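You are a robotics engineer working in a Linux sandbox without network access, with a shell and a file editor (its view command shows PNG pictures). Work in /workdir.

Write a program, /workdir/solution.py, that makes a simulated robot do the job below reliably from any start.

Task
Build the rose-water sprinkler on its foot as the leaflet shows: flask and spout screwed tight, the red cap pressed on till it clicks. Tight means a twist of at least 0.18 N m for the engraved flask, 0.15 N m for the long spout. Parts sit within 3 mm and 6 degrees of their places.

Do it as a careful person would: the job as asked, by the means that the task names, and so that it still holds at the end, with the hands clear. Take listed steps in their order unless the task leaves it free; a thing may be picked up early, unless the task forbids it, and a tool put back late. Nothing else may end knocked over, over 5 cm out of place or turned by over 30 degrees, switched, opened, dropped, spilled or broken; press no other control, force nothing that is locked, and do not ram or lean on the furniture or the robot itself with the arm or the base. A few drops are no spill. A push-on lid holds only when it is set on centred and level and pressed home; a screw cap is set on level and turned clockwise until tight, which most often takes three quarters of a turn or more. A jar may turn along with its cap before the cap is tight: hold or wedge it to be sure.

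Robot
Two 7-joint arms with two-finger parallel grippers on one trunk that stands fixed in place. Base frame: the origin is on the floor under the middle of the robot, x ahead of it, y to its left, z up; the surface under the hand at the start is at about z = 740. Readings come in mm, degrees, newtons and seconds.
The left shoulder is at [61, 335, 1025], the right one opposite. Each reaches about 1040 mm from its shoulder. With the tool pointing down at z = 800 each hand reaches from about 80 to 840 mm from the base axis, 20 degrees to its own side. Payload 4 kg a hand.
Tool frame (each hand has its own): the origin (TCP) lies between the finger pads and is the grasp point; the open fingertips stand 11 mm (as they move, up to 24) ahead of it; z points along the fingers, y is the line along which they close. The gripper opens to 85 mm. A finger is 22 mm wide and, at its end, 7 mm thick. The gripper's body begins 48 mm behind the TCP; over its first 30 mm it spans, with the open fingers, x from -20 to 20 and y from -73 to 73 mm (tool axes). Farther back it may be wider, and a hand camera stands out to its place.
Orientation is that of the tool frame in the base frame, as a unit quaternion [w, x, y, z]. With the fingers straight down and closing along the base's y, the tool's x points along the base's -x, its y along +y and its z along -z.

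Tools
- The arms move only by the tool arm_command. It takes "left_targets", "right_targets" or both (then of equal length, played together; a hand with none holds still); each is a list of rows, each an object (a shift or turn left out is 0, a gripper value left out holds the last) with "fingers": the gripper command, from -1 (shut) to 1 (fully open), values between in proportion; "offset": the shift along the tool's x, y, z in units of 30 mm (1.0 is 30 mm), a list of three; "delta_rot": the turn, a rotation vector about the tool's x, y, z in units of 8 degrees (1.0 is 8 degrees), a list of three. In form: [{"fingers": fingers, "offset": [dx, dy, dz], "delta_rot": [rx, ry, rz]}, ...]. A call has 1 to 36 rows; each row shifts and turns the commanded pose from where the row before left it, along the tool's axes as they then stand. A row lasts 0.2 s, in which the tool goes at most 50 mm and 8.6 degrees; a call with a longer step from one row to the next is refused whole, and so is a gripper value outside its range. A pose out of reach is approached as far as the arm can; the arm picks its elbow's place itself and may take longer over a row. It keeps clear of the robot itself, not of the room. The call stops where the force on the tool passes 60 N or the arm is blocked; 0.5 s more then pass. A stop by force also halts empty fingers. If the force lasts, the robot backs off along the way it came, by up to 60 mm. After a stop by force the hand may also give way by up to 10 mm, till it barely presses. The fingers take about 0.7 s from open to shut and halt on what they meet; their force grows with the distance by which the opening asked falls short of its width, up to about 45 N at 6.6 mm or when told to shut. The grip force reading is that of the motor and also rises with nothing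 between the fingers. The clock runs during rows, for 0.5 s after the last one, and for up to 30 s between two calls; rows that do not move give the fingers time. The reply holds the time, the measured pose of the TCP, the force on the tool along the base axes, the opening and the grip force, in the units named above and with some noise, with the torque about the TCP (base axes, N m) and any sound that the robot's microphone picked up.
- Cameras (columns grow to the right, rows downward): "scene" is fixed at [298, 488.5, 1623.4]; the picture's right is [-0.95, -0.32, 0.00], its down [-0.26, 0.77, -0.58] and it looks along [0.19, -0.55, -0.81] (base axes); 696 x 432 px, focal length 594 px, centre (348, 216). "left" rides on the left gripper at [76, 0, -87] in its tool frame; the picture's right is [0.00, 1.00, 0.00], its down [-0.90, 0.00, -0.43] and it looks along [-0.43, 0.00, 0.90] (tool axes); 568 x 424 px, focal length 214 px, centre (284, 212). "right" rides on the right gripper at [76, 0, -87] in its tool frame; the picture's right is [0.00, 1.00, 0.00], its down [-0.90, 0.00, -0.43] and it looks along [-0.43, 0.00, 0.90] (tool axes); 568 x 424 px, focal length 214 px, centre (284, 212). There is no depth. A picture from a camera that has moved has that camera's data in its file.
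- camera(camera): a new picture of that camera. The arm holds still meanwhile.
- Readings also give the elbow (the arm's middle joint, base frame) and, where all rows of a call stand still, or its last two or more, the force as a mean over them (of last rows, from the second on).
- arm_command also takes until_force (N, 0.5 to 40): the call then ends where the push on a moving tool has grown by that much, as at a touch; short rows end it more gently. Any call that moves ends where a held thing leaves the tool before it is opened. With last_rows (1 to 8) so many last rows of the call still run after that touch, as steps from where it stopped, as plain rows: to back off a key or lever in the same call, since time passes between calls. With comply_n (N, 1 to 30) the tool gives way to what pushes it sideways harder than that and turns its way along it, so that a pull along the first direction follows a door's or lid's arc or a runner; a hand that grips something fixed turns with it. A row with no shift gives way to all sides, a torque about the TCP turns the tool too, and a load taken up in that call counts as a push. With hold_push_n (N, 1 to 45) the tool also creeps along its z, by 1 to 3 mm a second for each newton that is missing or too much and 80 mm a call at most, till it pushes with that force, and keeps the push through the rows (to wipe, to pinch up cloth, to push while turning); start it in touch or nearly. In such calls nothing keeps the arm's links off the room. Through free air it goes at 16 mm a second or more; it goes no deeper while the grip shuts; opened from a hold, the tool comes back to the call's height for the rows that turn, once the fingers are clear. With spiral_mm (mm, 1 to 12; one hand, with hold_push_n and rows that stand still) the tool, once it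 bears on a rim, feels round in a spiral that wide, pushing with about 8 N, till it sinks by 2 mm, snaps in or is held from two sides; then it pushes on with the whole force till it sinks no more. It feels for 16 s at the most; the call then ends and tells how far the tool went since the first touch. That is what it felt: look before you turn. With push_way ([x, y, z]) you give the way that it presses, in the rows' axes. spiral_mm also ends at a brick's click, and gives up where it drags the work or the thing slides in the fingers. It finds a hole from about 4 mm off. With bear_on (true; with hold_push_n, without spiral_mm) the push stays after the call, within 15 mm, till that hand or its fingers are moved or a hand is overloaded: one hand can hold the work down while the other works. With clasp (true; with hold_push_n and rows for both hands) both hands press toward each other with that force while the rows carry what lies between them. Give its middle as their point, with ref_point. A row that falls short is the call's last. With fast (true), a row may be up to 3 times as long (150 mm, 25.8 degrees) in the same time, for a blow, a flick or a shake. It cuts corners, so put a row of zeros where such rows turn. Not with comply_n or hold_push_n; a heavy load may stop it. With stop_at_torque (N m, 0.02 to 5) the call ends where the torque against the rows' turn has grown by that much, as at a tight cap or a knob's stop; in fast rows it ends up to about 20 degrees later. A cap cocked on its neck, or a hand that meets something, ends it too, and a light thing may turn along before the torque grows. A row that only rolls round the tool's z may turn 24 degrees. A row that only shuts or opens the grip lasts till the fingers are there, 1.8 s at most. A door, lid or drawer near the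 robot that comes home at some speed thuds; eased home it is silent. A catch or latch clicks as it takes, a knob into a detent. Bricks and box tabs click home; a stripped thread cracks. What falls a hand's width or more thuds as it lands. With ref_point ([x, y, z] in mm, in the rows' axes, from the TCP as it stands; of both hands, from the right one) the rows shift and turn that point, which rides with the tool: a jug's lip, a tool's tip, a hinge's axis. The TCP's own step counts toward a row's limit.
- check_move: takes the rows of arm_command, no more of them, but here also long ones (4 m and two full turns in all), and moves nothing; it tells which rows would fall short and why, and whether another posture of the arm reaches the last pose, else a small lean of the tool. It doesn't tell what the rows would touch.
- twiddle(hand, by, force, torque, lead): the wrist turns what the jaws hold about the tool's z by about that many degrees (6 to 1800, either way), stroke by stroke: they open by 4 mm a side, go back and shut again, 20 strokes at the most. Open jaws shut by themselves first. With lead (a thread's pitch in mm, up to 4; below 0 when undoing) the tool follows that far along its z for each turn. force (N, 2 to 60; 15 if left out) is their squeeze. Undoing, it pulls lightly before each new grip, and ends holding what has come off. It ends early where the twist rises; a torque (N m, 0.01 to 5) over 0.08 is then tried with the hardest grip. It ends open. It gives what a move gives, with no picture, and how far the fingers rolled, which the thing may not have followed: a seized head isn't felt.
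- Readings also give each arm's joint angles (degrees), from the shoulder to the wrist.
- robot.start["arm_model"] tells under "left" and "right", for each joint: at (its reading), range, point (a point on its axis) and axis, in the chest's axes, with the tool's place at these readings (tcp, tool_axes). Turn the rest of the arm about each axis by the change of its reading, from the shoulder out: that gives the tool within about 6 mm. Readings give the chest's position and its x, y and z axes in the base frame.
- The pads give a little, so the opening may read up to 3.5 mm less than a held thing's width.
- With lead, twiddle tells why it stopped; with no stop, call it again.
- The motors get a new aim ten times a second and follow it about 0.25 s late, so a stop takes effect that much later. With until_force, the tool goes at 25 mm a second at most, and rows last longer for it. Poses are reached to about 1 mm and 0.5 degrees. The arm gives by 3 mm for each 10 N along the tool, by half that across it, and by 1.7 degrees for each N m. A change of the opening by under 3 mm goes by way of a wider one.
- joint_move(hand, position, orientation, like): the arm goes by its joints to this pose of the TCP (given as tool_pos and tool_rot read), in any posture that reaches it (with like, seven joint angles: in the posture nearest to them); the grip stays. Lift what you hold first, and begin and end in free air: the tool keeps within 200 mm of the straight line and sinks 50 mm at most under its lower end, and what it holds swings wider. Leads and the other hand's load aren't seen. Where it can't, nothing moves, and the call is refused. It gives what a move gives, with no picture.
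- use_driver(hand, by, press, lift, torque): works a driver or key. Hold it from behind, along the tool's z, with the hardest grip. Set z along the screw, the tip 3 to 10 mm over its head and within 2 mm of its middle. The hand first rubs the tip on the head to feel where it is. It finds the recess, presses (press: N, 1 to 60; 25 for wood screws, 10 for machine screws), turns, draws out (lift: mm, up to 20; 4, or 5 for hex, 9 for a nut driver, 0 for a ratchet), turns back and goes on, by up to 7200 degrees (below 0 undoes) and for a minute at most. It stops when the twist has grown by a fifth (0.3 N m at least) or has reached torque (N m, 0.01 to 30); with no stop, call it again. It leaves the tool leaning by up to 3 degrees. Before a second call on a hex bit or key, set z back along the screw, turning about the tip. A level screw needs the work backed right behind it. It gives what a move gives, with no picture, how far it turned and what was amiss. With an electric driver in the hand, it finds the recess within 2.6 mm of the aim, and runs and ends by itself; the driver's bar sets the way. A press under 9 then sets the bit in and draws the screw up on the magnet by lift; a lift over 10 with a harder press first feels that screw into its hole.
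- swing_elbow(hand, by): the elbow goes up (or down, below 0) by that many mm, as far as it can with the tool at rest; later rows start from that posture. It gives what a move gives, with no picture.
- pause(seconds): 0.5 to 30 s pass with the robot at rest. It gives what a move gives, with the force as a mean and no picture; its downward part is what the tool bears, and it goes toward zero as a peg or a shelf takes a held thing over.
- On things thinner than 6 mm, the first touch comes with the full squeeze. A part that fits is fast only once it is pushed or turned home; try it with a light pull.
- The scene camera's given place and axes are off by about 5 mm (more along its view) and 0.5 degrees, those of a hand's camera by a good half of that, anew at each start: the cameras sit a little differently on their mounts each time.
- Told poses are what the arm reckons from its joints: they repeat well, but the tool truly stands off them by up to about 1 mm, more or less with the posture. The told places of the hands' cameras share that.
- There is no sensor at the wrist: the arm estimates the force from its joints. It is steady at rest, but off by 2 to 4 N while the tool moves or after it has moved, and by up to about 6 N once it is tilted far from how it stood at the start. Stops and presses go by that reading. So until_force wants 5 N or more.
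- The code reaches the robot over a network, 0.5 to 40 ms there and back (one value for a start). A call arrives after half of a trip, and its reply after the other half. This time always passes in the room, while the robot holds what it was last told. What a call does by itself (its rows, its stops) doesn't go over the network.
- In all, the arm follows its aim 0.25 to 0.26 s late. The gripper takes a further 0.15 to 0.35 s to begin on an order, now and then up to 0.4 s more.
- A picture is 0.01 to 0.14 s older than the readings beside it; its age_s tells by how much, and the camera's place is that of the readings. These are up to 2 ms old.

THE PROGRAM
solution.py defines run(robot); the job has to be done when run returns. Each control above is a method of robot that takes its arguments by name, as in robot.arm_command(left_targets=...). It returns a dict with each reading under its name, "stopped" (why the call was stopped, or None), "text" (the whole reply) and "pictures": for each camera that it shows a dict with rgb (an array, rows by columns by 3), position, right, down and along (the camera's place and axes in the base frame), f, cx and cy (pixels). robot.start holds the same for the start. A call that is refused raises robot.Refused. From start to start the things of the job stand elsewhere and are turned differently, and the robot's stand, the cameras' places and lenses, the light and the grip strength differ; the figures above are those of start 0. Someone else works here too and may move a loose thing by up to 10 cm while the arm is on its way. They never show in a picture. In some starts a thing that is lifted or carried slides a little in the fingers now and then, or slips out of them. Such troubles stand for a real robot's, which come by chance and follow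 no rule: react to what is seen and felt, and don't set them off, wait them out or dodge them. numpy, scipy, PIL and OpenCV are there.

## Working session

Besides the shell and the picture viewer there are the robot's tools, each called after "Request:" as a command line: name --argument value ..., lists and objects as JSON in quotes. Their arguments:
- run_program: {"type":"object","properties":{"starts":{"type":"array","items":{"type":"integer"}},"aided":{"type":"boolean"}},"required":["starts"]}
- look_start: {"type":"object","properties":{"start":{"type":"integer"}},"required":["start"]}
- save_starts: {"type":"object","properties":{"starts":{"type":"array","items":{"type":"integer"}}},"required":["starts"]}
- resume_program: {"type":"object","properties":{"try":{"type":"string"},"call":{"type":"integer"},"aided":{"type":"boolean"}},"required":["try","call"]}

Start 0 reads:
time: 0.0
left_tool_pos: [436.8, 142.7, 1102.4]
left_tool_rot: [-0.001, -0.001, 1.0, 0.0]
left_force: [0.0, 0.0, 0.0]
left_moment: [0.0, 0.0, 0.0]
left_width: 85.3
left_finger_force: 0.0
left_joint angles: [6.3, 17.0, -28.2, 78.0, 8.0, 87.0, 146.1]
left_elbow: [180.1, 323.0, 1428.1]
right_tool_pos: [484.6, -246.2, 1013.4]
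right_tool_rot: [0.0, 0.0, 1.0, 0.0]
right_force: [0.0, 0.0, 0.0]
right_moment: [0.0, 0.0, 0.0]
right_width: 85.3
right_finger_force: 0.1
right_joint angles: [-30.0, 33.7, -68.0, 88.5, 31.6, 79.2, 139.4]
right_elbow: [252.9, -452.1, 1378.1]
chest position: [0.2, -0.0, 1024.9]
chest axes: [[1.0, 0.0004, 0.0], [-0.0004, 1.0, 0.0], [0.0, 0.0, 1.0]]
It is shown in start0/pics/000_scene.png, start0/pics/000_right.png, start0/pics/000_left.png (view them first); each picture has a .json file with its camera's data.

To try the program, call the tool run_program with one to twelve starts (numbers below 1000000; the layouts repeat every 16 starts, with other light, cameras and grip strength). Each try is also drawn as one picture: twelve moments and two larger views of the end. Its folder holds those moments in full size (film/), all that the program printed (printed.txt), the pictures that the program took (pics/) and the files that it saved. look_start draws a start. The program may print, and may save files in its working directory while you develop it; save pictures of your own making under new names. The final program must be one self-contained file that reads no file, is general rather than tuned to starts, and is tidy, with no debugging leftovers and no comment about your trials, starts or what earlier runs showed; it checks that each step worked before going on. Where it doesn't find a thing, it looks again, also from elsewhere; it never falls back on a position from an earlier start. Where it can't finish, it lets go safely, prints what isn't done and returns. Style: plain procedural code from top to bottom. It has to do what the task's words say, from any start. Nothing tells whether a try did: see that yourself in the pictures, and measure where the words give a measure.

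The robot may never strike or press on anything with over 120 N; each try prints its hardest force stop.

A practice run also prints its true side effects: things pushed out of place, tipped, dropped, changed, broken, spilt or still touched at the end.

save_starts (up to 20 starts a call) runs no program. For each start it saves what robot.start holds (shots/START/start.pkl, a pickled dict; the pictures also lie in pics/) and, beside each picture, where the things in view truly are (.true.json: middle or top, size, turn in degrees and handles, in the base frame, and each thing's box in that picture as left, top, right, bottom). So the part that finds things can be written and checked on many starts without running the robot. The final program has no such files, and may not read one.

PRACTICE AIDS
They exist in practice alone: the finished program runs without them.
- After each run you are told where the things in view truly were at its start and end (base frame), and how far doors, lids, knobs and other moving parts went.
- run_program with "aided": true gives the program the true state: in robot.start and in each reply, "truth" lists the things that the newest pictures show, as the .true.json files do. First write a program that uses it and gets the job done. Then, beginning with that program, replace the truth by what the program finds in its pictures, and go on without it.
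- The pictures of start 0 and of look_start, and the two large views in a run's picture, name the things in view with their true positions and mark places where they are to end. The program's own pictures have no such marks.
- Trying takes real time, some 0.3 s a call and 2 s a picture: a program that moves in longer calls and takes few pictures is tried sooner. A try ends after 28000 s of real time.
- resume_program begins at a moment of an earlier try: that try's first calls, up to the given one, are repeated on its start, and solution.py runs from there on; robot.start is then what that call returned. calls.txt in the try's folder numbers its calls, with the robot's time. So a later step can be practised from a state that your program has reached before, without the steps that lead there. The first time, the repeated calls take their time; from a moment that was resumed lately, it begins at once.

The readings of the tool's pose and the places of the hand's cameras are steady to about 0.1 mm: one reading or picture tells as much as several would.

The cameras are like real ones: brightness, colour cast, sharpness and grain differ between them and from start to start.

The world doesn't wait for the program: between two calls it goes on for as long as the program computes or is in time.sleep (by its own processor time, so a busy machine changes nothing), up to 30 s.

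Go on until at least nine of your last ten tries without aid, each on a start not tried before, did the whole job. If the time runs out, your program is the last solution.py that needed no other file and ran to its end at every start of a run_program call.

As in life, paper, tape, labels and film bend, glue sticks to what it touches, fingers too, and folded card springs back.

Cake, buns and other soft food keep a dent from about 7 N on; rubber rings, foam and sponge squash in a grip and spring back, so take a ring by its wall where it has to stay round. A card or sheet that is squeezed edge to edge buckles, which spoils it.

```bash
cd /workdir; ls -laR . | head -50; for f in start0/pics/*.json; do echo $f; cat $f; echo; done; nproc; free -g
```

```text
.:
total 16
drwxr-xr-x  4 agent agent 4096 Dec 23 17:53 .
drwxr-xr-x 22 root  root  4096 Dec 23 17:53 ..
drwxr-xr-x  2 agent agent 4096 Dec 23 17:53 pics
drwxr-xr-x  3 agent agent 4096 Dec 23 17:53 start0

./pics:
total 8
drwxr-xr-x 2 agent agent 4096 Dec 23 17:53 .
drwxr-xr-x 4 agent agent 4096 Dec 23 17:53 ..

./start0:
total 12
drwxr-xr-x 3 agent agent 4096 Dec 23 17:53 .
drwxr-xr-x 4 agent agent 4096 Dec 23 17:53 ..
drwxr-xr-x 2 agent agent 4096 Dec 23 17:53 pics

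./start0/pics:
total 1116
drwxr-xr-x 2 agent agent   4096 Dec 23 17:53 .
drwxr-xr-x 3 agent agent   4096 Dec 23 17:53 ..
-rw-r--r-- 1 agent agent    193 Jan  1  1970 000_left.json
-rw-r--r-- 1 agent agent 300160 Jan  1  1970 000_left.png
-rw-r--r-- 1 agent agent    193 Jan  1  1970 000_right.json
-rw-r--r-- 1 agent agent 324501 Jan  1  1970 000_right.png
-rw-r--r-- 1 agent agent    196 Jan  1  1970 000_scene.json
-rw-r--r-- 1 agent agent 487710 Jan  1  1970 000_scene.png
start0/pics/000_left.json
{"position": [361.3, 141.3, 1190.0], "right": [-0.0024, 1.0, 0.0007], "down": [0.9034, 0.0018, 0.4288], "along": [0.4288, 0.0016, -0.9034], "f": 213.5, "cx": 284.0, "cy": 212.0, "age_s": 0.119}
start0/pics/000_right.json
{"position": [407.6, -246.2, 1099.6], "right": [-0.0021, 1.0, 0.0005], "down": [0.9024, 0.0017, 0.4309], "along": [0.4309, 0.0013, -0.9024], "f": 213.5, "cx": 284.0, "cy": 212.0, "age_s": 0.11}
start0/pics/000_scene.json
{"position": [298.0, 488.5, 1623.4], "right": [-0.9465, -0.3226, 0.0], "down": [-0.2622, 0.7692, -0.5828], "along": [0.188, -0.5516, -0.8126], "f": 593.5, "cx": 348.0, "cy": 216.0, "age_s": 0.104}
2
               total        used        free      shared  buff/cache   available
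Mem:               3           0           3           0           0           3
Swap:              0           0           0
```

View /workdir/start0/pics/000_scene.png

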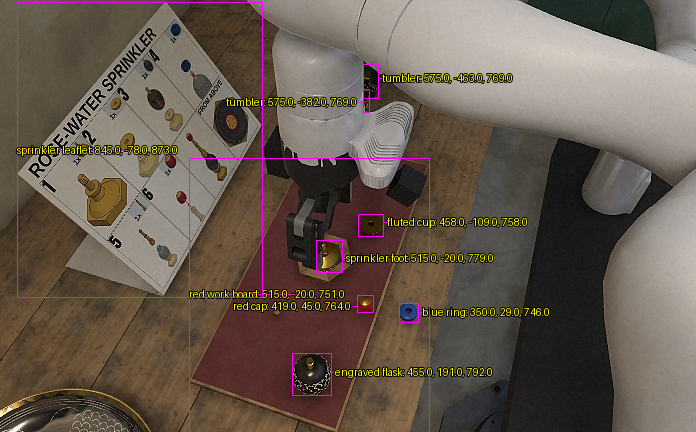

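View /workdir/start0/pics/000_right.png

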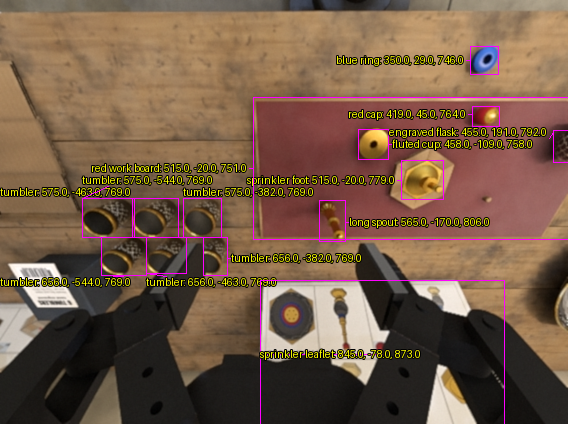

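View /workdir/start0/pics/000_left.png

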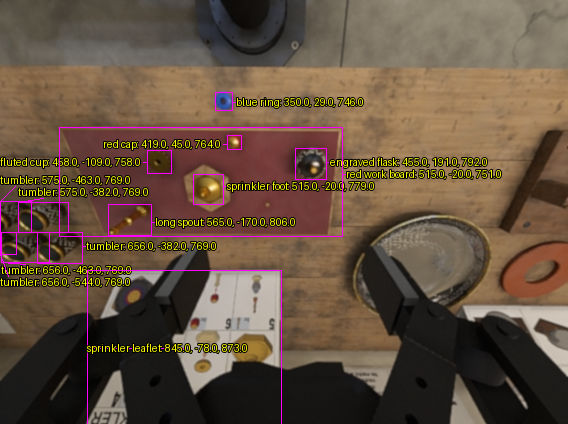

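Request:
save_starts --starts '[0,1,2,3,4,5,6,7,8,9,10,11,12,13,14,15]'

```text
shots/0: start.pkl, pics/000_scene.true.json, pics/000_right.true.json, pics/000_left.true.json
shots/1: start.pkl, pics/000_scene.true.json, pics/000_right.true.json, pics/000_left.true.json
shots/2: start.pkl, pics/000_scene.true.json, pics/000_right.true.json, pics/000_left.true.json
shots/3: start.pkl, pics/000_scene.true.json, pics/000_right.true.json, pics/000_left.true.json
shots/4: start.pkl, pics/000_scene.true.json, pics/000_right.true.json, pics/000_left.true.json
shots/5: start.pkl, pics/000_scene.true.json, pics/000_right.true.json, pics/000_left.true.json
shots/6: start.pkl, pics/000_scene.true.json, pics/000_right.true.json, pics/000_left.true.json
shots/7: start.pkl, pics/000_scene.true.json, pics/000_right.true.json, pics/000_left.true.json
shots/8: start.pkl, pics/000_scene.true.json, pics/000_right.true.json, pics/000_left.true.json
shots/9: start.pkl, pics/000_scene.true.json, pics/000_right.true.json, pics/000_left.true.json
shots/10: start.pkl, pics/000_scene.true.json, pics/000_right.true.json, pics/000_left.true.json
shots/11: start.pkl, pics/000_scene.true.json, pics/000_right.true.json, pics/000_left.true.json
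shots/12: start.pkl, pics/000_scene.true.json, pics/000_right.true.json, pics/000_left.true.json
shots/13: start.pkl, pics/000_scene.true.json, pics/000_right.true.json, pics/000_left.true.json
shots/14: start.pkl, pics/000_scene.true.json, pics/000_right.true.json, pics/000_left.true.json
shots/15: start.pkl, pics/000_scene.true.json, pics/000_right.true.json, pics/000_left.true.json
```

```bash
cd /workdir; ls -R shots | head -40; for f in shots/0/pics/*.true.json; do echo $f; cat $f; echo; done
```

```text
shots:
0
1
10
11
12
13
14
15
2
3
4
5
6
7
8
9

shots/0:
pics
start.pkl

shots/0/pics:
000_left.json
000_left.png
000_left.true.json
000_right.json
000_right.png
000_right.true.json
000_scene.json
000_scene.png
000_scene.true.json

shots/1:
pics
start.pkl

shots/1/pics:
000_left.json
000_left.png
shots/0/pics/000_left.true.json
{"time_s": 0.0, "things": [{"name": "fluted cup", "centre": [458.0, -109.0, 758.0], "size": [45.0, 45.0, 12.0], "yaw": -166.0, "tilt": 0, "foot_top_z": [752.0, 764.0], "box": [147, 150, 171, 173]}, {"name": "blue ring", "centre": [350.0, 29.0, 746.0], "size": [30.0, 30.0, 12.0], "yaw": -165.0, "tilt": 0, "foot_top_z": [740.0, 752.0], "box": [215, 92, 232, 110]}, {"name": "engraved flask", "centre": [455.0, 191.0, 792.0], "size": [58.0, 58.0, 81.0], "yaw": -103.0, "tilt": 0, "foot_top_z": [752.0, 833.0], "box": [295, 148, 326, 179]}, {"name": "long spout", "centre": [565.0, -170.0, 806.0], "size": [26.0, 26.0, 108.0], "yaw": -90.0, "tilt": 0, "foot_top_z": [752.0, 860.0], "box": [108, 204, 151, 235]}, {"name": "red cap", "centre": [419.0, 45.0, 764.0], "size": [25.0, 25.0, 24.0], "yaw": -128.0, "tilt": 0, "foot_top_z": [752.0, 776.0], "box": [227, 135, 241, 149]}, {"name": "tumbler", "centre": [575.0, -382.0, 769.0], "size": [49.0, 47.0, 58.0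], "yaw": -90.0, "tilt": 0, "foot_top_z": [740.0, 798.0], "box": [18, 202, 68, 232]}, {"name": "tumbler", "centre": [656.0, -382.0, 769.0], "size": [49.0, 47.0, 58.0], "yaw": -90.0, "tilt": 0, "foot_top_z": [740.0, 798.0], "box": [37, 232, 82, 263]}, {"name": "sprinkler foot", "centre": [515.0, -20.0, 779.0], "size": [58.0, 67.0, 55.0], "yaw": -90.0, "tilt": 0, "foot_top_z": [752.0, 807.0], "box": [193, 174, 223, 204]}, {"name": "tumbler", "centre": [575.0, -463.0, 769.0], "size": [49.0, 47.0, 58.0], "yaw": -90.0, "tilt": 0, "foot_top_z": [740.0, 798.0], "box": [0, 201, 31, 232]}, {"name": "red work board", "centre": [515.0, -20.0, 751.0], "size": [540.0, 240.0, 22.0], "yaw": -90.0, "tilt": 0, "foot_top_z": [740.0, 762.0], "box": [59, 127, 342, 236]}, {"name": "tumbler", "centre": [656.0, -463.0, 769.0], "size": [49.0, 47.0, 58.0], "yaw": -90.0, "tilt": 0, "foot_top_z": [740.0, 798.0], "box": [1, 232, 49, 262]}, {"name": "tumbler", "centre": [575.0, -544.0, 769.0], "size": [49.0, 47.0, 58.0], "yaw": -90.0, "tilt": 0, "foot_top_z": [740.0, 798.0]}, {"name": "tumbler", "centre": [656.0, -544.0, 769.0], "size": [49.0, 47.0, 58.0], "yaw": -90.0, "tilt": 0, "foot_top_z": [740.0, 798.0], "box": [0, 232, 16, 254]}, {"name": "sprinkler leaflet", "centre": [845.0, -78.0, 873.0], "size": [420.0, 193.0, 265.0], "yaw": -89.0, "tilt": 0, "foot_top_z": [740.0, 1005.0], "box": [87, 270, 281, 424]}]}
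shots/0/pics/000_right.true.json
{"time_s": 0.0, "things": [{"name": "fluted cup", "centre": [458.0, -109.0, 758.0], "size": [45.0, 45.0, 12.0], "yaw": -166.0, "tilt": 0, "foot_top_z": [752.0, 764.0], "box": [358, 129, 388, 159]}, {"name": "blue ring", "centre": [350.0, 29.0, 746.0], "size": [30.0, 30.0, 12.0], "yaw": -165.0, "tilt": 0, "foot_top_z": [740.0, 752.0], "box": [470, 46, 498, 74]}, {"name": "engraved flask", "centre": [455.0, 191.0, 792.0], "size": [58.0, 58.0, 81.0], "yaw": -103.0, "tilt": 0, "foot_top_z": [752.0, 833.0], "box": [553, 130, 568, 162]}, {"name": "long spout", "centre": [565.0, -170.0, 806.0], "size": [26.0, 26.0, 108.0], "yaw": -90.0, "tilt": 0, "foot_top_z": [752.0, 860.0], "box": [319, 200, 345, 241]}, {"name": "red cap", "centre": [419.0, 45.0, 764.0], "size": [25.0, 25.0, 24.0], "yaw": -128.0, "tilt": 0, "foot_top_z": [752.0, 776.0], "box": [472, 106, 499, 126]}, {"name": "tumbler", "centre": [575.0, -382.0, 769.0], "size": [49.0, 47.0, 58.0], "yaw": -90.0, "tilt": 0, "foot_top_z": [740.0, 798.0], "box": [183, 198, 221, 237]}, {"name": "tumbler", "centre": [656.0, -382.0, 769.0], "size": [49.0, 47.0, 58.0], "yaw": -90.0, "tilt": 0, "foot_top_z": [740.0, 798.0], "box": [203, 237, 227, 275]}, {"name": "sprinkler foot", "centre": [515.0, -20.0, 779.0], "size": [58.0, 67.0, 55.0], "yaw": -90.0, "tilt": 0, "foot_top_z": [752.0, 807.0], "box": [401, 160, 443, 199]}, {"name": "tumbler", "centre": [575.0, -463.0, 769.0], "size": [49.0, 47.0, 58.0], "yaw": -90.0, "tilt": 0, "foot_top_z": [740.0, 798.0], "box": [132, 198, 178, 237]}, {"name": "red work board", "centre": [515.0, -20.0, 751.0], "size": [540.0, 240.0, 22.0], "yaw": -90.0, "tilt": 0, "foot_top_z": [740.0, 762.0], "box": [253, 97, 568, 239]}, {"name": "tumbler", "centre": [656.0, -463.0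, 769.0], "size": [49.0, 47.0, 58.0], "yaw": -90.0, "tilt": 0, "foot_top_z": [740.0, 798.0], "box": [146, 237, 186, 273]}, {"name": "tumbler", "centre": [575.0, -544.0, 769.0], "size": [49.0, 47.0, 58.0], "yaw": -90.0, "tilt": 0, "foot_top_z": [740.0, 798.0], "box": [82, 198, 134, 237]}, {"name": "tumbler", "centre": [656.0, -544.0, 769.0], "size": [49.0, 47.0, 58.0], "yaw": -90.0, "tilt": 0, "foot_top_z": [740.0, 798.0], "box": [101, 237, 146, 275]}, {"name": "sprinkler leaflet", "centre": [845.0, -78.0, 873.0], "size": [420.0, 193.0, 265.0], "yaw": -89.0, "tilt": 0, "foot_top_z": [740.0, 1005.0], "box": [260, 280, 504, 424]}]}
shots/0/pics/000_scene.true.json
{"time_s": 0.0, "things": [{"name": "fluted cup", "centre": [458.0, -109.0, 758.0], "size": [45.0, 45.0, 12.0], "yaw": -166.0, "tilt": 0, "foot_top_z": [752.0, 764.0], "box": [358, 214, 383, 236]}, {"name": "blue ring", "centre": [350.0, 29.0, 746.0], "size": [30.0, 30.0, 12.0], "yaw": -165.0, "tilt": 0, "foot_top_z": [740.0, 752.0], "box": [399, 303, 418, 322]}, {"name": "engraved flask", "centre": [455.0, 191.0, 792.0], "size": [58.0, 58.0, 81.0], "yaw": -103.0, "tilt": 0, "foot_top_z": [752.0, 833.0], "box": [292, 353, 331, 395]}, {"name": "long spout", "centre": [565.0, -170.0, 806.0], "size": [26.0, 26.0, 108.0], "yaw": -90.0, "tilt": 0, "foot_top_z": [752.0, 860.0]}, {"name": "red cap", "centre": [419.0, 45.0, 764.0], "size": [25.0, 25.0, 24.0], "yaw": -128.0, "tilt": 0, "foot_top_z": [752.0, 776.0], "box": [357, 295, 373, 312]}, {"name": "tumbler", "centre": [575.0, -382.0, 769.0], "size": [49.0, 47.0, 58.0], "yaw": -90.0, "tilt": 0, "foot_top_z": [740.0, 798.0], "box": [363, 89, 369, 112]}, {"name": "tumbler", "centre": [656.0, -382.0, 769.0], "size": [49.0, 47.0, 58.0], "yaw": -90.0, "tilt": 0, "foot_top_z":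 [740.0, 798.0]}, {"name": "sprinkler foot", "centre": [515.0, -20.0, 779.0], "size": [58.0, 67.0, 55.0], "yaw": -90.0, "tilt": 0, "foot_top_z": [752.0, 807.0], "box": [316, 240, 342, 272]}, {"name": "tumbler", "centre": [575.0, -463.0, 769.0], "size": [49.0, 47.0, 58.0], "yaw": -90.0, "tilt": 0, "foot_top_z": [740.0, 798.0], "box": [363, 64, 378, 98]}, {"name": "red work board", "centre": [515.0, -20.0, 751.0], "size": [540.0, 240.0, 22.0], "yaw": -90.0, "tilt": 0, "foot_top_z": [740.0, 762.0], "box": [189, 158, 429, 432]}, {"name": "tumbler", "centre": [656.0, -463.0, 769.0], "size": [49.0, 47.0, 58.0], "yaw": -90.0, "tilt": 0, "foot_top_z": [740.0, 798.0]}, {"name": "tumbler", "centre": [575.0, -544.0, 769.0], "size": [49.0, 47.0, 58.0], "yaw": -90.0, "tilt": 0, "foot_top_z": [740.0, 798.0]}, {"name": "tumbler", "centre": [656.0, -544.0, 769.0], "size": [49.0, 47.0, 58.0], "yaw": -90.0, "tilt": 0, "foot_top_z": [740.0, 798.0]}, {"name": "sprinkler leaflet", "centre": [845.0, -78.0, 873.0], "size": [420.0, 193.0, 265.0], "yaw": -89.0, "tilt": 0, "foot_top_z": [740.0, 1005.0], "box": [17, 2, 262, 297]}]}
```

```bash
cd /workdir; mkdir -p v; cat > tab.py <<'E'
import json,pickle
for s in range(16):
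    seen={}
    for c in ['scene','left','right']:
        for t in json.load(open(f'shots/{s}/pics/000_{c}.true.json'))['things']:
            if t['name']=='tumbler': continue
            seen.setdefault(t['name'],t)
    st=pickle.load(open(f'shots/{s}/start.pkl','rb'))
    print(s,st['left_tool_pos'],st['right_tool_pos'],st['chest position'] if 'chest position' in st else '')
    for n in sorted(seen):
        t=seen[n];print('   ',n,t['centre'],t['size'],t['yaw'],t['tilt'],t['foot_top_z'])
print(st.keys())
for k,v in st.items():
    if k!='pictures':print(k,v)
E
python3 tab.py
```

```text
0 [436.8, 142.7, 1102.4] [484.6, -246.2, 1013.4] [0.2, -0.0, 1024.9]
    blue ring [350.0, 29.0, 746.0] [30.0, 30.0, 12.0] -165.0 0 [740.0, 752.0]
    engraved flask [455.0, 191.0, 792.0] [58.0, 58.0, 81.0] -103.0 0 [752.0, 833.0]
    fluted cup [458.0, -109.0, 758.0] [45.0, 45.0, 12.0] -166.0 0 [752.0, 764.0]
    long spout [565.0, -170.0, 806.0] [26.0, 26.0, 108.0] -90.0 0 [752.0, 860.0]
    red cap [419.0, 45.0, 764.0] [25.0, 25.0, 24.0] -128.0 0 [752.0, 776.0]
    red work board [515.0, -20.0, 751.0] [540.0, 240.0, 22.0] -90.0 0 [740.0, 762.0]
    sprinkler foot [515.0, -20.0, 779.0] [58.0, 67.0, 55.0] -90.0 0 [752.0, 807.0]
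    sprinkler leaflet [845.0, -78.0, 873.0] [420.0, 193.0, 265.0] -89.0 0 [740.0, 1005.0]
1 [425.2, 174.1, 1087.5] [420.0, -188.1, 1083.6] [0.2, -0.1, 1024.8]
    blue ring [417.0, -13.0, 758.0] [30.0, 30.0, 12.0] -152.0 0 [752.0, 764.0]
    engraved flask [533.0, 40.0, 792.0] [58.0, 58.0, 81.0] 180.0 0 [752.0, 833.0]
    fluted cup [315.0, 208.0, 758.0] [45.0, 45.0, 12.0] 38.0 0 [752.0, 764.0]
    long spout [465.0, -70.0, 806.0] [26.0, 26.0, 108.0] -90.0 0 [752.0, 860.0]
    red cap [341.0, -164.0, 764.0] [25.0, 25.0, 24.0] -14.0 0 [752.0, 776.0]
    red work board [415.0, 80.0, 751.0] [540.0, 240.0, 22.0] -90.0 0 [740.0, 762.0]
    sprinkler foot [415.0, 80.0, 779.0] [58.0, 67.0, 55.0] -90.0 0 [752.0, 807.0]
    sprinkler leaflet [748.0, 54.0, 873.0] [420.0, 193.0, 265.0] -108.0 0 [740.0, 1005.0]
2 [483.1, 249.8, 1040.8] [426.4, -173.0, 1067.4] [-0.0, 0.1, 1024.9]
    blue ring [594.0, -198.0, 758.0] [30.0, 30.0, 12.0] -14.0 0 [752.0, 764.0]
    engraved flask [693.0, 134.0, 769.0] [58.0, 58.0, 81.0] 95.0 85 [724.0, 813.0]
    fluted cup [530.0, 239.0, 758.0] [45.0, 45.0, 12.0] -122.0 0 [752.0, 764.0]
    long spout [565.0, -120.0, 806.0] [26.0, 26.0, 108.0] -90.0 0 [752.0, 860.0]
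    red cap [691.0, -115.0, 752.0] [25.0, 25.0, 24.0] 73.0 90 [738.0, 767.0]
    red work board [515.0, 30.0, 751.0] [540.0, 240.0, 22.0] -90.0 0 [740.0, 762.0]
    sprinkler foot [515.0, 30.0, 779.0] [58.0, 67.0, 55.0] -90.0 0 [752.0, 807.0]
3 [422.9, 179.9, 1068.7] [422.4, -182.1, 1094.9] [-0.1, -0.2, 1024.8]
    blue ring [511.0, 104.0, 758.0] [30.0, 30.0, 12.0] 13.0 0 [752.0, 764.0]
    engraved flask [368.0, 157.0, 792.0] [58.0, 58.0, 81.0] -173.0 0 [752.0, 833.0]
    fluted cup [545.0, -4.0, 758.0] [45.0, 45.0, 12.0] -127.0 0 [752.0, 764.0]
    long spout [515.0, -120.0, 806.0] [26.0, 26.0, 108.0] -90.0 0 [752.0, 860.0]
    red cap [382.0, -212.0, 764.0] [25.0, 25.0, 24.0] 91.0 0 [752.0, 776.0]
    red work board [465.0, 30.0, 751.0] [540.0, 240.0, 22.0] -90.0 0 [740.0, 762.0]
    sprinkler foot [465.0, 30.0, 779.0] [58.0, 67.0, 55.0] -90.0 0 [752.0, 807.0]
4 [446.2, 110.5, 1093.4] [511.0, -372.2, 1067.0] [0.1, 0.0, 1024.7]
    blue ring [511.0, -31.0, 758.0] [30.0, 30.0, 12.0] -93.0 0 [752.0, 764.0]
    engraved flask [498.0, 75.0, 792.0] [58.0, 58.0, 81.0] 36.0 0 [752.0, 833.0]
    fluted cup [360.0, -142.0, 758.0] [45.0, 45.0, 12.0] 58.0 0 [752.0, 764.0]
    long spout [465.0, -220.0, 806.0] [26.0, 26.0, 108.0] -90.0 0 [752.0, 860.0]
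    red cap [593.0, -88.0, 752.0] [25.0, 25.0, 24.0] 92.0 90 [735.0, 770.0]
    red work board [415.0, -70.0, 751.0] [540.0, 240.0, 22.0] -90.0 0 [740.0, 762.0]
    shipping label [593.0, -720.0, 815.0] [76.0, 100.0, 0.0] -90.0 0 [814.0, 816.0]
    sprinkler foot [415.0, -70.0, 779.0] [58.0, 67.0, 55.0] -90.0 0 [752.0, 807.0]
    sprinkler leaflet [748.0, -98.0, 873.0] [420.0, 193.0, 265.0] -70.0 0 [740.0, 1005.0]
5 [477.7, 258.9, 1047.2] [524.5, -141.3, 1001.4] [-0.1, 0.0, 1024.8]
    blue ring [538.0, -26.0, 758.0] [30.0, 30.0, 12.0] 108.0 0 [752.0, 764.0]
    engraved flask [675.0, 75.0, 766.0] [58.0, 58.0, 81.0] -86.0 101 [721.0, 810.0]
    fluted cup [382.0, 253.0, 758.0] [45.0, 45.0, 12.0] -52.0 0 [752.0, 764.0]
    long spout [515.0, -70.0, 806.0] [26.0, 26.0, 108.0] -90.0 0 [752.0, 860.0]
    red cap [525.0, -175.0, 764.0] [25.0, 25.0, 24.0] -83.0 0 [752.0, 776.0]
    red work board [465.0, 80.0, 751.0] [540.0, 240.0, 22.0] -90.0 0 [740.0, 762.0]
    sprinkler foot [465.0, 80.0, 779.0] [58.0, 67.0, 55.0] -90.0 0 [752.0, 807.0]
    sprinkler leaflet [804.0, 107.0, 873.0] [420.0, 193.0, 265.0] -88.0 0 [740.0, 1005.0]
6 [432.3, 155.1, 1051.6] [560.6, -407.5, 1006.8] [0.1, -0.2, 1024.7]
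    blue ring [619.0, -162.0, 758.0] [30.0, 30.0, 12.0] -51.0 0 [752.0, 764.0]Traceback (most recent call last):
  File "/workdir/tab.py", line 11, in <module>
    t=seen[n];print('   ',n,t['centre'],t['size'],t['yaw'],t['tilt'],t['foot_top_z'])
                                        ~^^^^^^^^
KeyError: 'size'
```

```bash
cd /workdir; mkdir -p v; python3 -c "
from PIL import Image
for k in range(2):
  W=Image.new('RGB',(696*3,432*3))
  for i in range(8):
    W.paste(Image.open(f'shots/{i+8*k}/pics/000_scene.png'),(696*(i%3),432*(i//3)))
  W.save(f'v/scene{k}.png')
Image.open('shots/0/pics/000_scene.png').crop((0,0,280,300)).resize((1120,1200),Image.LANCZOS).save('v/leaf.png')
"
```

```text
(no output)
```

View /workdir/v/scene0.png

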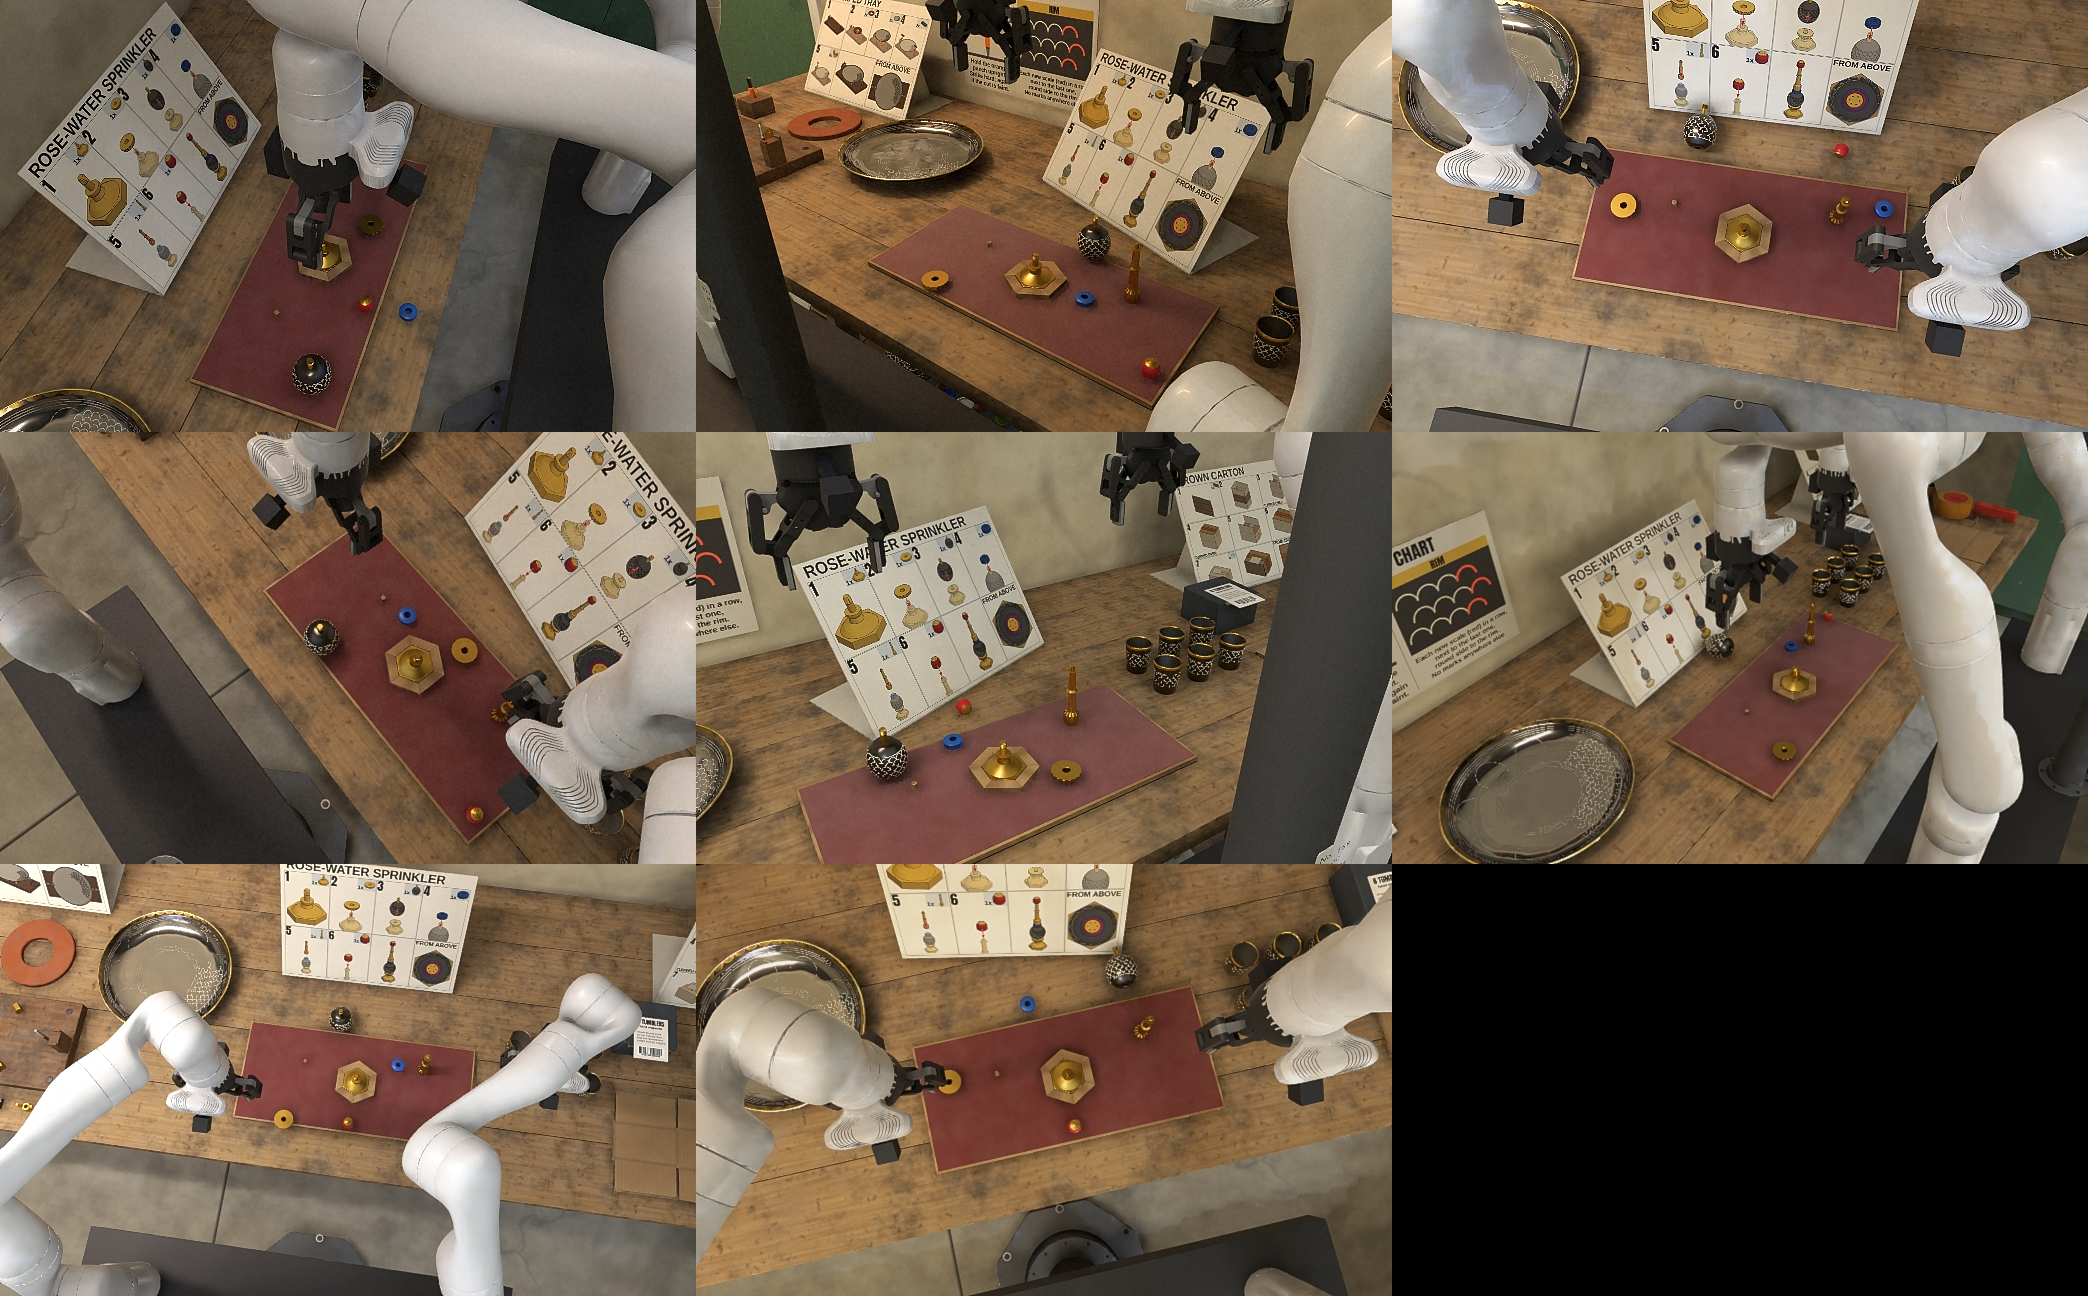

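View /workdir/v/leaf.png

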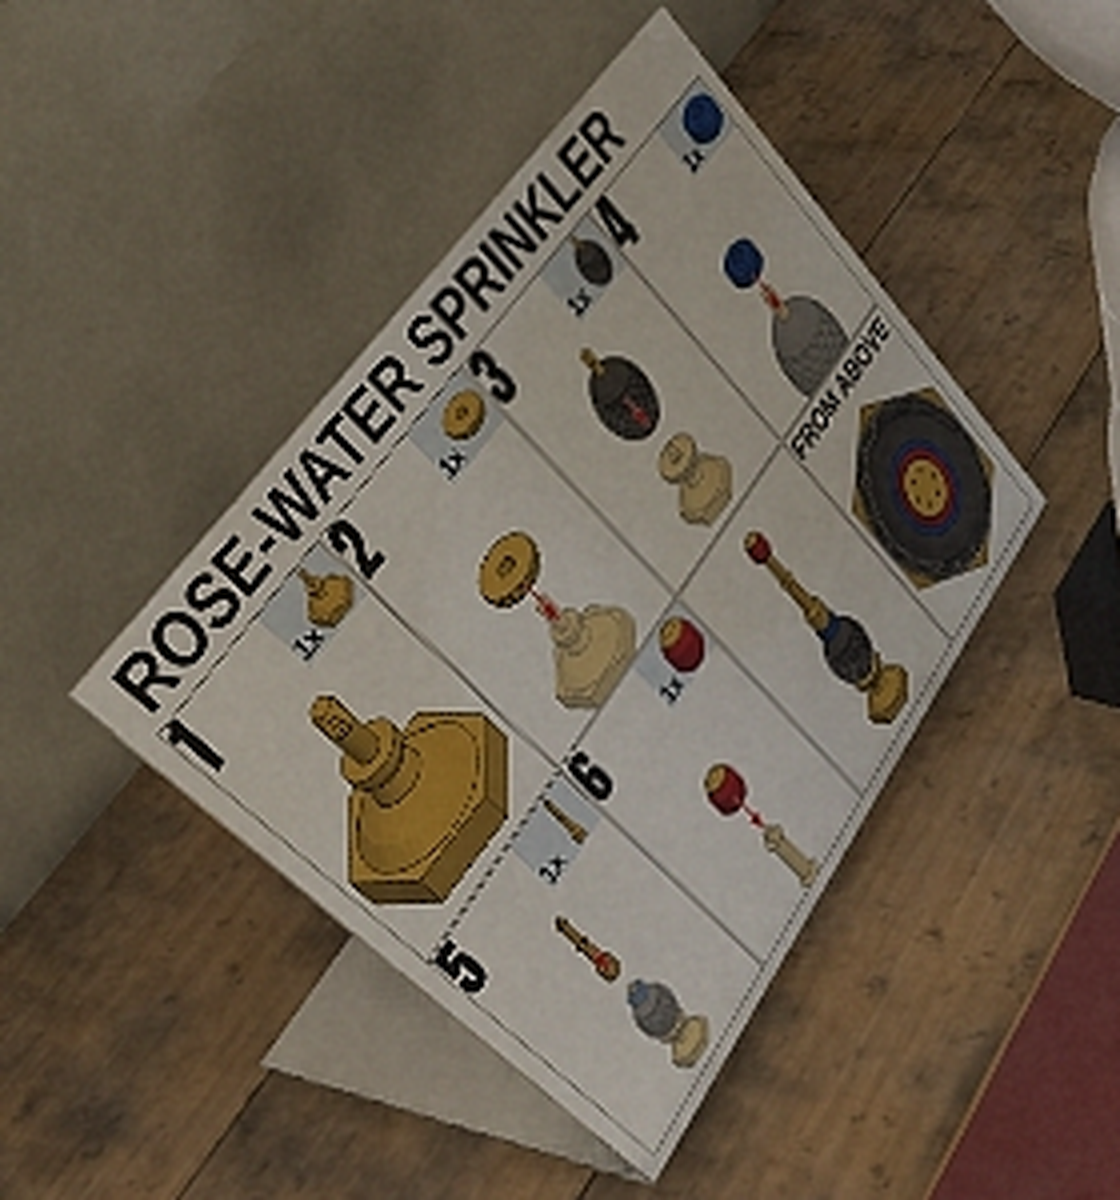

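```bash
cd /workdir; cat > tab.py <<'E'
import json,pickle
for s in range(6,16):
    seen={}
    for c in ['scene','left','right']:
        for t in json.load(open(f'shots/{s}/pics/000_{c}.true.json'))['things']:
            if t['name']=='tumbler': continue
            seen.setdefault(t['name'],t)
    st=pickle.load(open(f'shots/{s}/start.pkl','rb'))
    print(s,st['left_tool_pos'],st['right_tool_pos'])
    for n in sorted(seen):
        t=seen[n]
        if n in ('blue ring','engraved flask','fluted cup','long spout','red cap','sprinkler foot','sprinkler leaflet'):
            print('   ',n,t['centre'],t['yaw'],t['tilt'],t['foot_top_z'])
print(st.keys())
for k,v in st.items():
    if k not in('pictures','text'):print(k,v)
print(st['text'])
E
python3 tab.py
```

```text
6 [432.3, 155.1, 1051.6] [560.6, -407.5, 1006.8]
    blue ring [619.0, -162.0, 758.0] -51.0 0 [752.0, 764.0]
    engraved flask [711.0, -14.0, 781.0] 68.0 0 [740.0, 821.0]
    fluted cup [454.0, 81.0, 758.0] -135.0 0 [752.0, 764.0]
    long spout [615.0, -220.0, 806.0] -90.0 0 [752.0, 860.0]
    red cap [467.0, -65.0, 764.0] 16.0 0 [752.0, 776.0]
    sprinkler foot [565.0, -70.0, 779.0] -90.0 0 [752.0, 807.0]
7 [512.8, 178.9, 999.2] [471.9, -269.7, 1080.7]
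    blue ring [668.0, -29.0, 746.0] -143.0 0 [740.0, 752.0]
    engraved flask [696.0, -213.0, 767.0] 91.0 97 [726.0, 807.0]
    fluted cup [553.0, 143.0, 758.0] 89.0 0 [752.0, 764.0]
    long spout [565.0, -220.0, 806.0] -90.0 0 [752.0, 860.0]
    red cap [425.0, -62.0, 764.0] -91.0 0 [752.0, 776.0]
    sprinkler foot [515.0, -70.0, 779.0] -90.0 0 [752.0, 807.0]
    sprinkler leaflet [863.0, -39.0, 873.0] -102.0 0 [740.0, 1005.0]
8 [529.3, 120.6, 994.5] [477.6, -259.9, 1023.8]
    blue ring [336.0, -298.0, 752.0] 100.0 38 [737.0, 768.0]
    engraved flask [677.0, 85.0, 763.0] 83.0 118 [719.0, 808.0]
    fluted cup [393.0, 168.0, 758.0] -80.0 0 [752.0, 764.0]
    long spout [515.0, -220.0, 806.0] -90.0 0 [752.0, 860.0]
    red cap [419.0, 1.0, 764.0] -170.0 0 [752.0, 776.0]
    sprinkler foot [465.0, -70.0, 779.0] -90.0 0 [752.0, 807.0]
    sprinkler leaflet [799.0, -164.0, 873.0] -78.0 0 [740.0, 1005.0]
9 [407.5, 213.8, 1095.4] [484.5, -247.5, 1013.3]
    blue ring [574.0, -60.0, 758.0] 32.0 0 [752.0, 764.0]
    engraved flask [426.0, 170.0, 792.0] 29.0 0 [752.0, 833.0]
    fluted cup [611.0, 30.0, 758.0] 85.0 0 [752.0, 764.0]
    long spout [565.0, -120.0, 806.0] -90.0 0 [752.0, 860.0]
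    red cap [490.0, -49.0, 764.0] -2.0 0 [752.0, 776.0]
    sprinkler foot [515.0, 30.0, 779.0] -90.0 0 [752.0, 807.0]
    sprinkler leaflet [820.0, -19.0, 873.0] -104.0 0 [740.0, 1005.0]
10 [419.0, 346.2, 1096.1] [373.4, -44.3, 1080.3]
    blue ring [450.0, -115.0, 758.0] -92.0 0 [752.0, 764.0]
    engraved flask [621.0, 234.0, 792.0] -134.0 0 [752.0, 833.0]
    fluted cup [417.0, 272.0, 758.0] -64.0 0 [752.0, 764.0]
    long spout [565.0, -70.0, 806.0] -90.0 0 [752.0, 860.0]
    red cap [397.0, 179.0, 764.0] -25.0 0 [752.0, 776.0]
    sprinkler foot [515.0, 80.0, 779.0] -90.0 0 [752.0, 807.0]
11 [374.9, 29.9, 1020.2] [526.8, -420.0, 1053.1]
    blue ring [375.0, -178.0, 758.0] -80.0 0 [752.0, 764.0]
    engraved flask [379.0, 146.0, 792.0] 1.0 0 [752.0, 833.0]
    fluted cup [535.0, -158.0, 758.0] 164.0 0 [752.0, 764.0]
    long spout [515.0, -220.0, 806.0] -90.0 0 [752.0, 860.0]
    red cap [363.0, -391.0, 753.0] -58.0 90 [736.0, 769.0]
    sprinkler foot [465.0, -70.0, 779.0] -90.0 0 [752.0, 807.0]
12 [454.1, 74.7, 1094.1] [560.1, -369.5, 1013.4]
    blue ring [467.0, -275.0, 758.0] 151.0 0 [752.0, 764.0]
    engraved flask [670.0, -1.0, 792.0] -180.0 0 [752.0, 833.0]
    fluted cup [702.0, 75.0, 750.0] -175.0 20 [736.0, 763.0]
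    long spout [615.0, -220.0, 806.0] -90.0 0 [752.0, 860.0]
    red cap [554.0, -182.0, 764.0] -81.0 0 [752.0, 776.0]
    sprinkler foot [565.0, -70.0, 779.0] -90.0 0 [752.0, 807.0]
    sprinkler leaflet [866.0, -163.0, 873.0] -93.0 0 [740.0, 1005.0]
13 [443.8, 122.1, 1049.0] [473.1, -268.0, 1034.9]
    blue ring [549.0, -111.0, 758.0] -149.0 0 [752.0, 764.0]
    engraved flask [545.0, 63.0, 792.0] -109.0 0 [752.0, 833.0]
    fluted cup [366.0, -102.0, 758.0] 54.0 0 [752.0, 764.0]
    long spout [515.0, -220.0, 806.0] -90.0 0 [752.0, 860.0]
    red cap [348.0, 15.0, 764.0] 73.0 0 [752.0, 776.0]
    sprinkler foot [465.0, -70.0, 779.0] -90.0 0 [752.0, 807.0]
    sprinkler leaflet [786.0, -187.0, 873.0] -80.0 0 [740.0, 1005.0]
14 [504.0, 202.0, 1007.5] [411.7, -204.7, 1097.9]
    blue ring [505.0, -204.0, 758.0] -129.0 0 [752.0, 764.0]
    engraved flask [351.0, 54.0, 792.0] 107.0 0 [752.0, 833.0]
    fluted cup [624.0, 31.0, 746.0] -108.0 0 [740.0, 752.0]
    long spout [515.0, -120.0, 806.0] -90.0 0 [752.0, 860.0]
    red cap [603.0, -33.0, 752.0] 52.0 0 [740.0, 764.0]
    sprinkler foot [465.0, 30.0, 779.0] -90.0 0 [752.0, 807.0]
    sprinkler leaflet [793.0, -3.0, 873.0] -90.0 0 [740.0, 1005.0]
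15 [516.1, 170.7, 1007.8] [540.8, -334.5, 1002.0]
    blue ring [663.0, -269.0, 746.0] 114.0 0 [740.0, 752.0]
    engraved flask [485.0, 114.0, 792.0] 70.0 0 [752.0, 833.0]
    fluted cup [646.0, 139.0, 758.0] -105.0 0 [752.0, 764.0]
    long spout [615.0, -120.0, 806.0] -90.0 0 [752.0, 860.0]
    red cap [706.0, -97.0, 752.0] -179.0 0 [740.0, 764.0]
    sprinkler foot [565.0, 30.0, 779.0] -90.0 0 [752.0, 807.0]
dict_keys(['stopped', 'text', 'time', 'left_tool_pos', 'left_tool_rot', 'left_force', 'left_moment', 'left_width', 'left_finger_force', 'left_joint angles', 'left_elbow', 'right_tool_pos', 'right_tool_rot', 'right_force', 'right_moment', 'right_width', 'right_finger_force', 'right_joint angles', 'right_elbow', 'chest position', 'chest axes', 'pictures', 'arm_model'])
stopped None
time 0.0
left_tool_pos [516.1, 170.7, 1007.8]
left_tool_rot [0.0, -0.001, 1.0, 0.0]
left_force [0.0, 0.0, 0.0]
left_moment [0.0, 0.0, 0.0]
left_width 85.1
left_finger_force 0.1
left_joint angles [2.4, 28.1, -27.0, 79.9, 12.8, 75.0, 150.0]
left_elbow [256.0, 328.1, 1397.0]
right_tool_pos [540.8, -334.5, 1002.0]
right_tool_rot [0.0, 0.0, 1.0, 0.0]
right_force [0.0, 0.0, 0.0]
right_moment [0.0, 0.0, 0.0]
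right_width 85.1
right_finger_force 0.0
right_joint angles [-32.6, 36.3, -56.9, 80.5, 30.3, 79.2, 155.4]
right_elbow [262.0, -468.9, 1366.9]
chest position [-0.0, -0.0, 1024.7]
chest axes [[1.0, 0.0004, 0.0], [-0.0004, 1.0, 0.0], [0.0, 0.0, 1.0]]
arm_model {'left': {'at': [2.36, 28.14, -27.05, 79.86, 12.81, 75.04, 150.0], 'range': [[-175.0, 175.0], [-126.0, 126.0], [-175.0, 175.0], [2.0, 145.0], [-175.0, 175.0], [-117.0, 117.0], [-175.0, 175.0]], 'point': [[60.0, 330.0, -128.4], [60.2, 335.4, 0.0], [159.6, 337.7, 185.5], [255.9, 328.0, 372.4], [427.6, 221.9, 320.0], [516.2, 170.6, 292.6], [516.1, 170.4, 125.2]], 'axis': [[0.0, 0.0, -1.0], [0.0411, 0.9992, 0.0], [0.4712, -0.0194, 0.8818], [0.4373, 0.8734, -0.2144], [0.837, -0.4825, -0.2581], [0.4994, 0.8664, -0.0002], [0.0, -0.0002, -1.0]], 'slides': [False, False, False, False, False, False, False], 'tcp': [516.1, 170.4, -16.9], 'tool_axes': [[-1.0, -0.0008, 0.0], [-0.0008, 1.0, -0.0002], [0.0, -0.0002, -1.0]]}, 'right': {'at': [-32.63, 36.32, -56.93, 80.55, 30.35, 79.24, 155.35], 'range': [[-175.0, 175.0], [-126.0, 126.0], [-175.0, 175.0], [2.0, 145.0], [-175.0, 175.0], [-117.0, 117.0], [-175.0, 175.0]], 'point': [[60.0, -330.0, -128.4], [57.1, -334.5, 0.0], [158.6, -407.1, 169.5], [261.8, -469.0, 342.2], [446.1, -378.4, 306.5], [540.6, -334.8, 286.8], [540.6, -334.6, 119.3]], 'axis': [[0.0, 0.0, 1.0], [0.5393, 0.8421, 0.0], [-0.4987, 0.3194, -0.8058], [-0.2744, 0.8236, 0.4963], [-0.8929, -0.4098, 0.1864], [-0.4172, 0.9088, -0.0001], [-0.0003, 0.0, 1.0]], 'slides': [False, False, False, False, False, False, False], 'tcp': [540.6, -334.6, -22.7], 'tool_axes': [[-1.0, -0.0001, -0.0003], [-0.0001, 1.0, 0.0], [0.0003, 0.0, -1.0]]}}
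time: 0.0
left_tool_pos: [516.1, 170.7, 1007.8]
left_tool_rot: [0.0, -0.001, 1.0, 0.0]
left_force: [0.0, 0.0, 0.0]
left_moment: [0.0, 0.0, 0.0]
left_width: 85.1
left_finger_force: 0.1
left_joint angles: [2.4, 28.1, -27.0, 79.9, 12.8, 75.0, 150.0]
left_elbow: [256.0, 328.1, 1397.0]
right_tool_pos: [540.8, -334.5, 1002.0]
right_tool_rot: [0.0, 0.0, 1.0, 0.0]
right_force: [0.0, 0.0, 0.0]
right_moment: [0.0, 0.0, 0.0]
right_width: 85.1
right_finger_force: 0.0
right_joint angles: [-32.6, 36.3, -56.9, 80.5, 30.3, 79.2, 155.4]
right_elbow: [262.0, -468.9, 1366.9]
chest position: [-0.0, -0.0, 1024.7]
chest axes: [[1.0, 0.0004, 0.0], [-0.0004, 1.0, 0.0], [0.0, 0.0, 1.0]]
```

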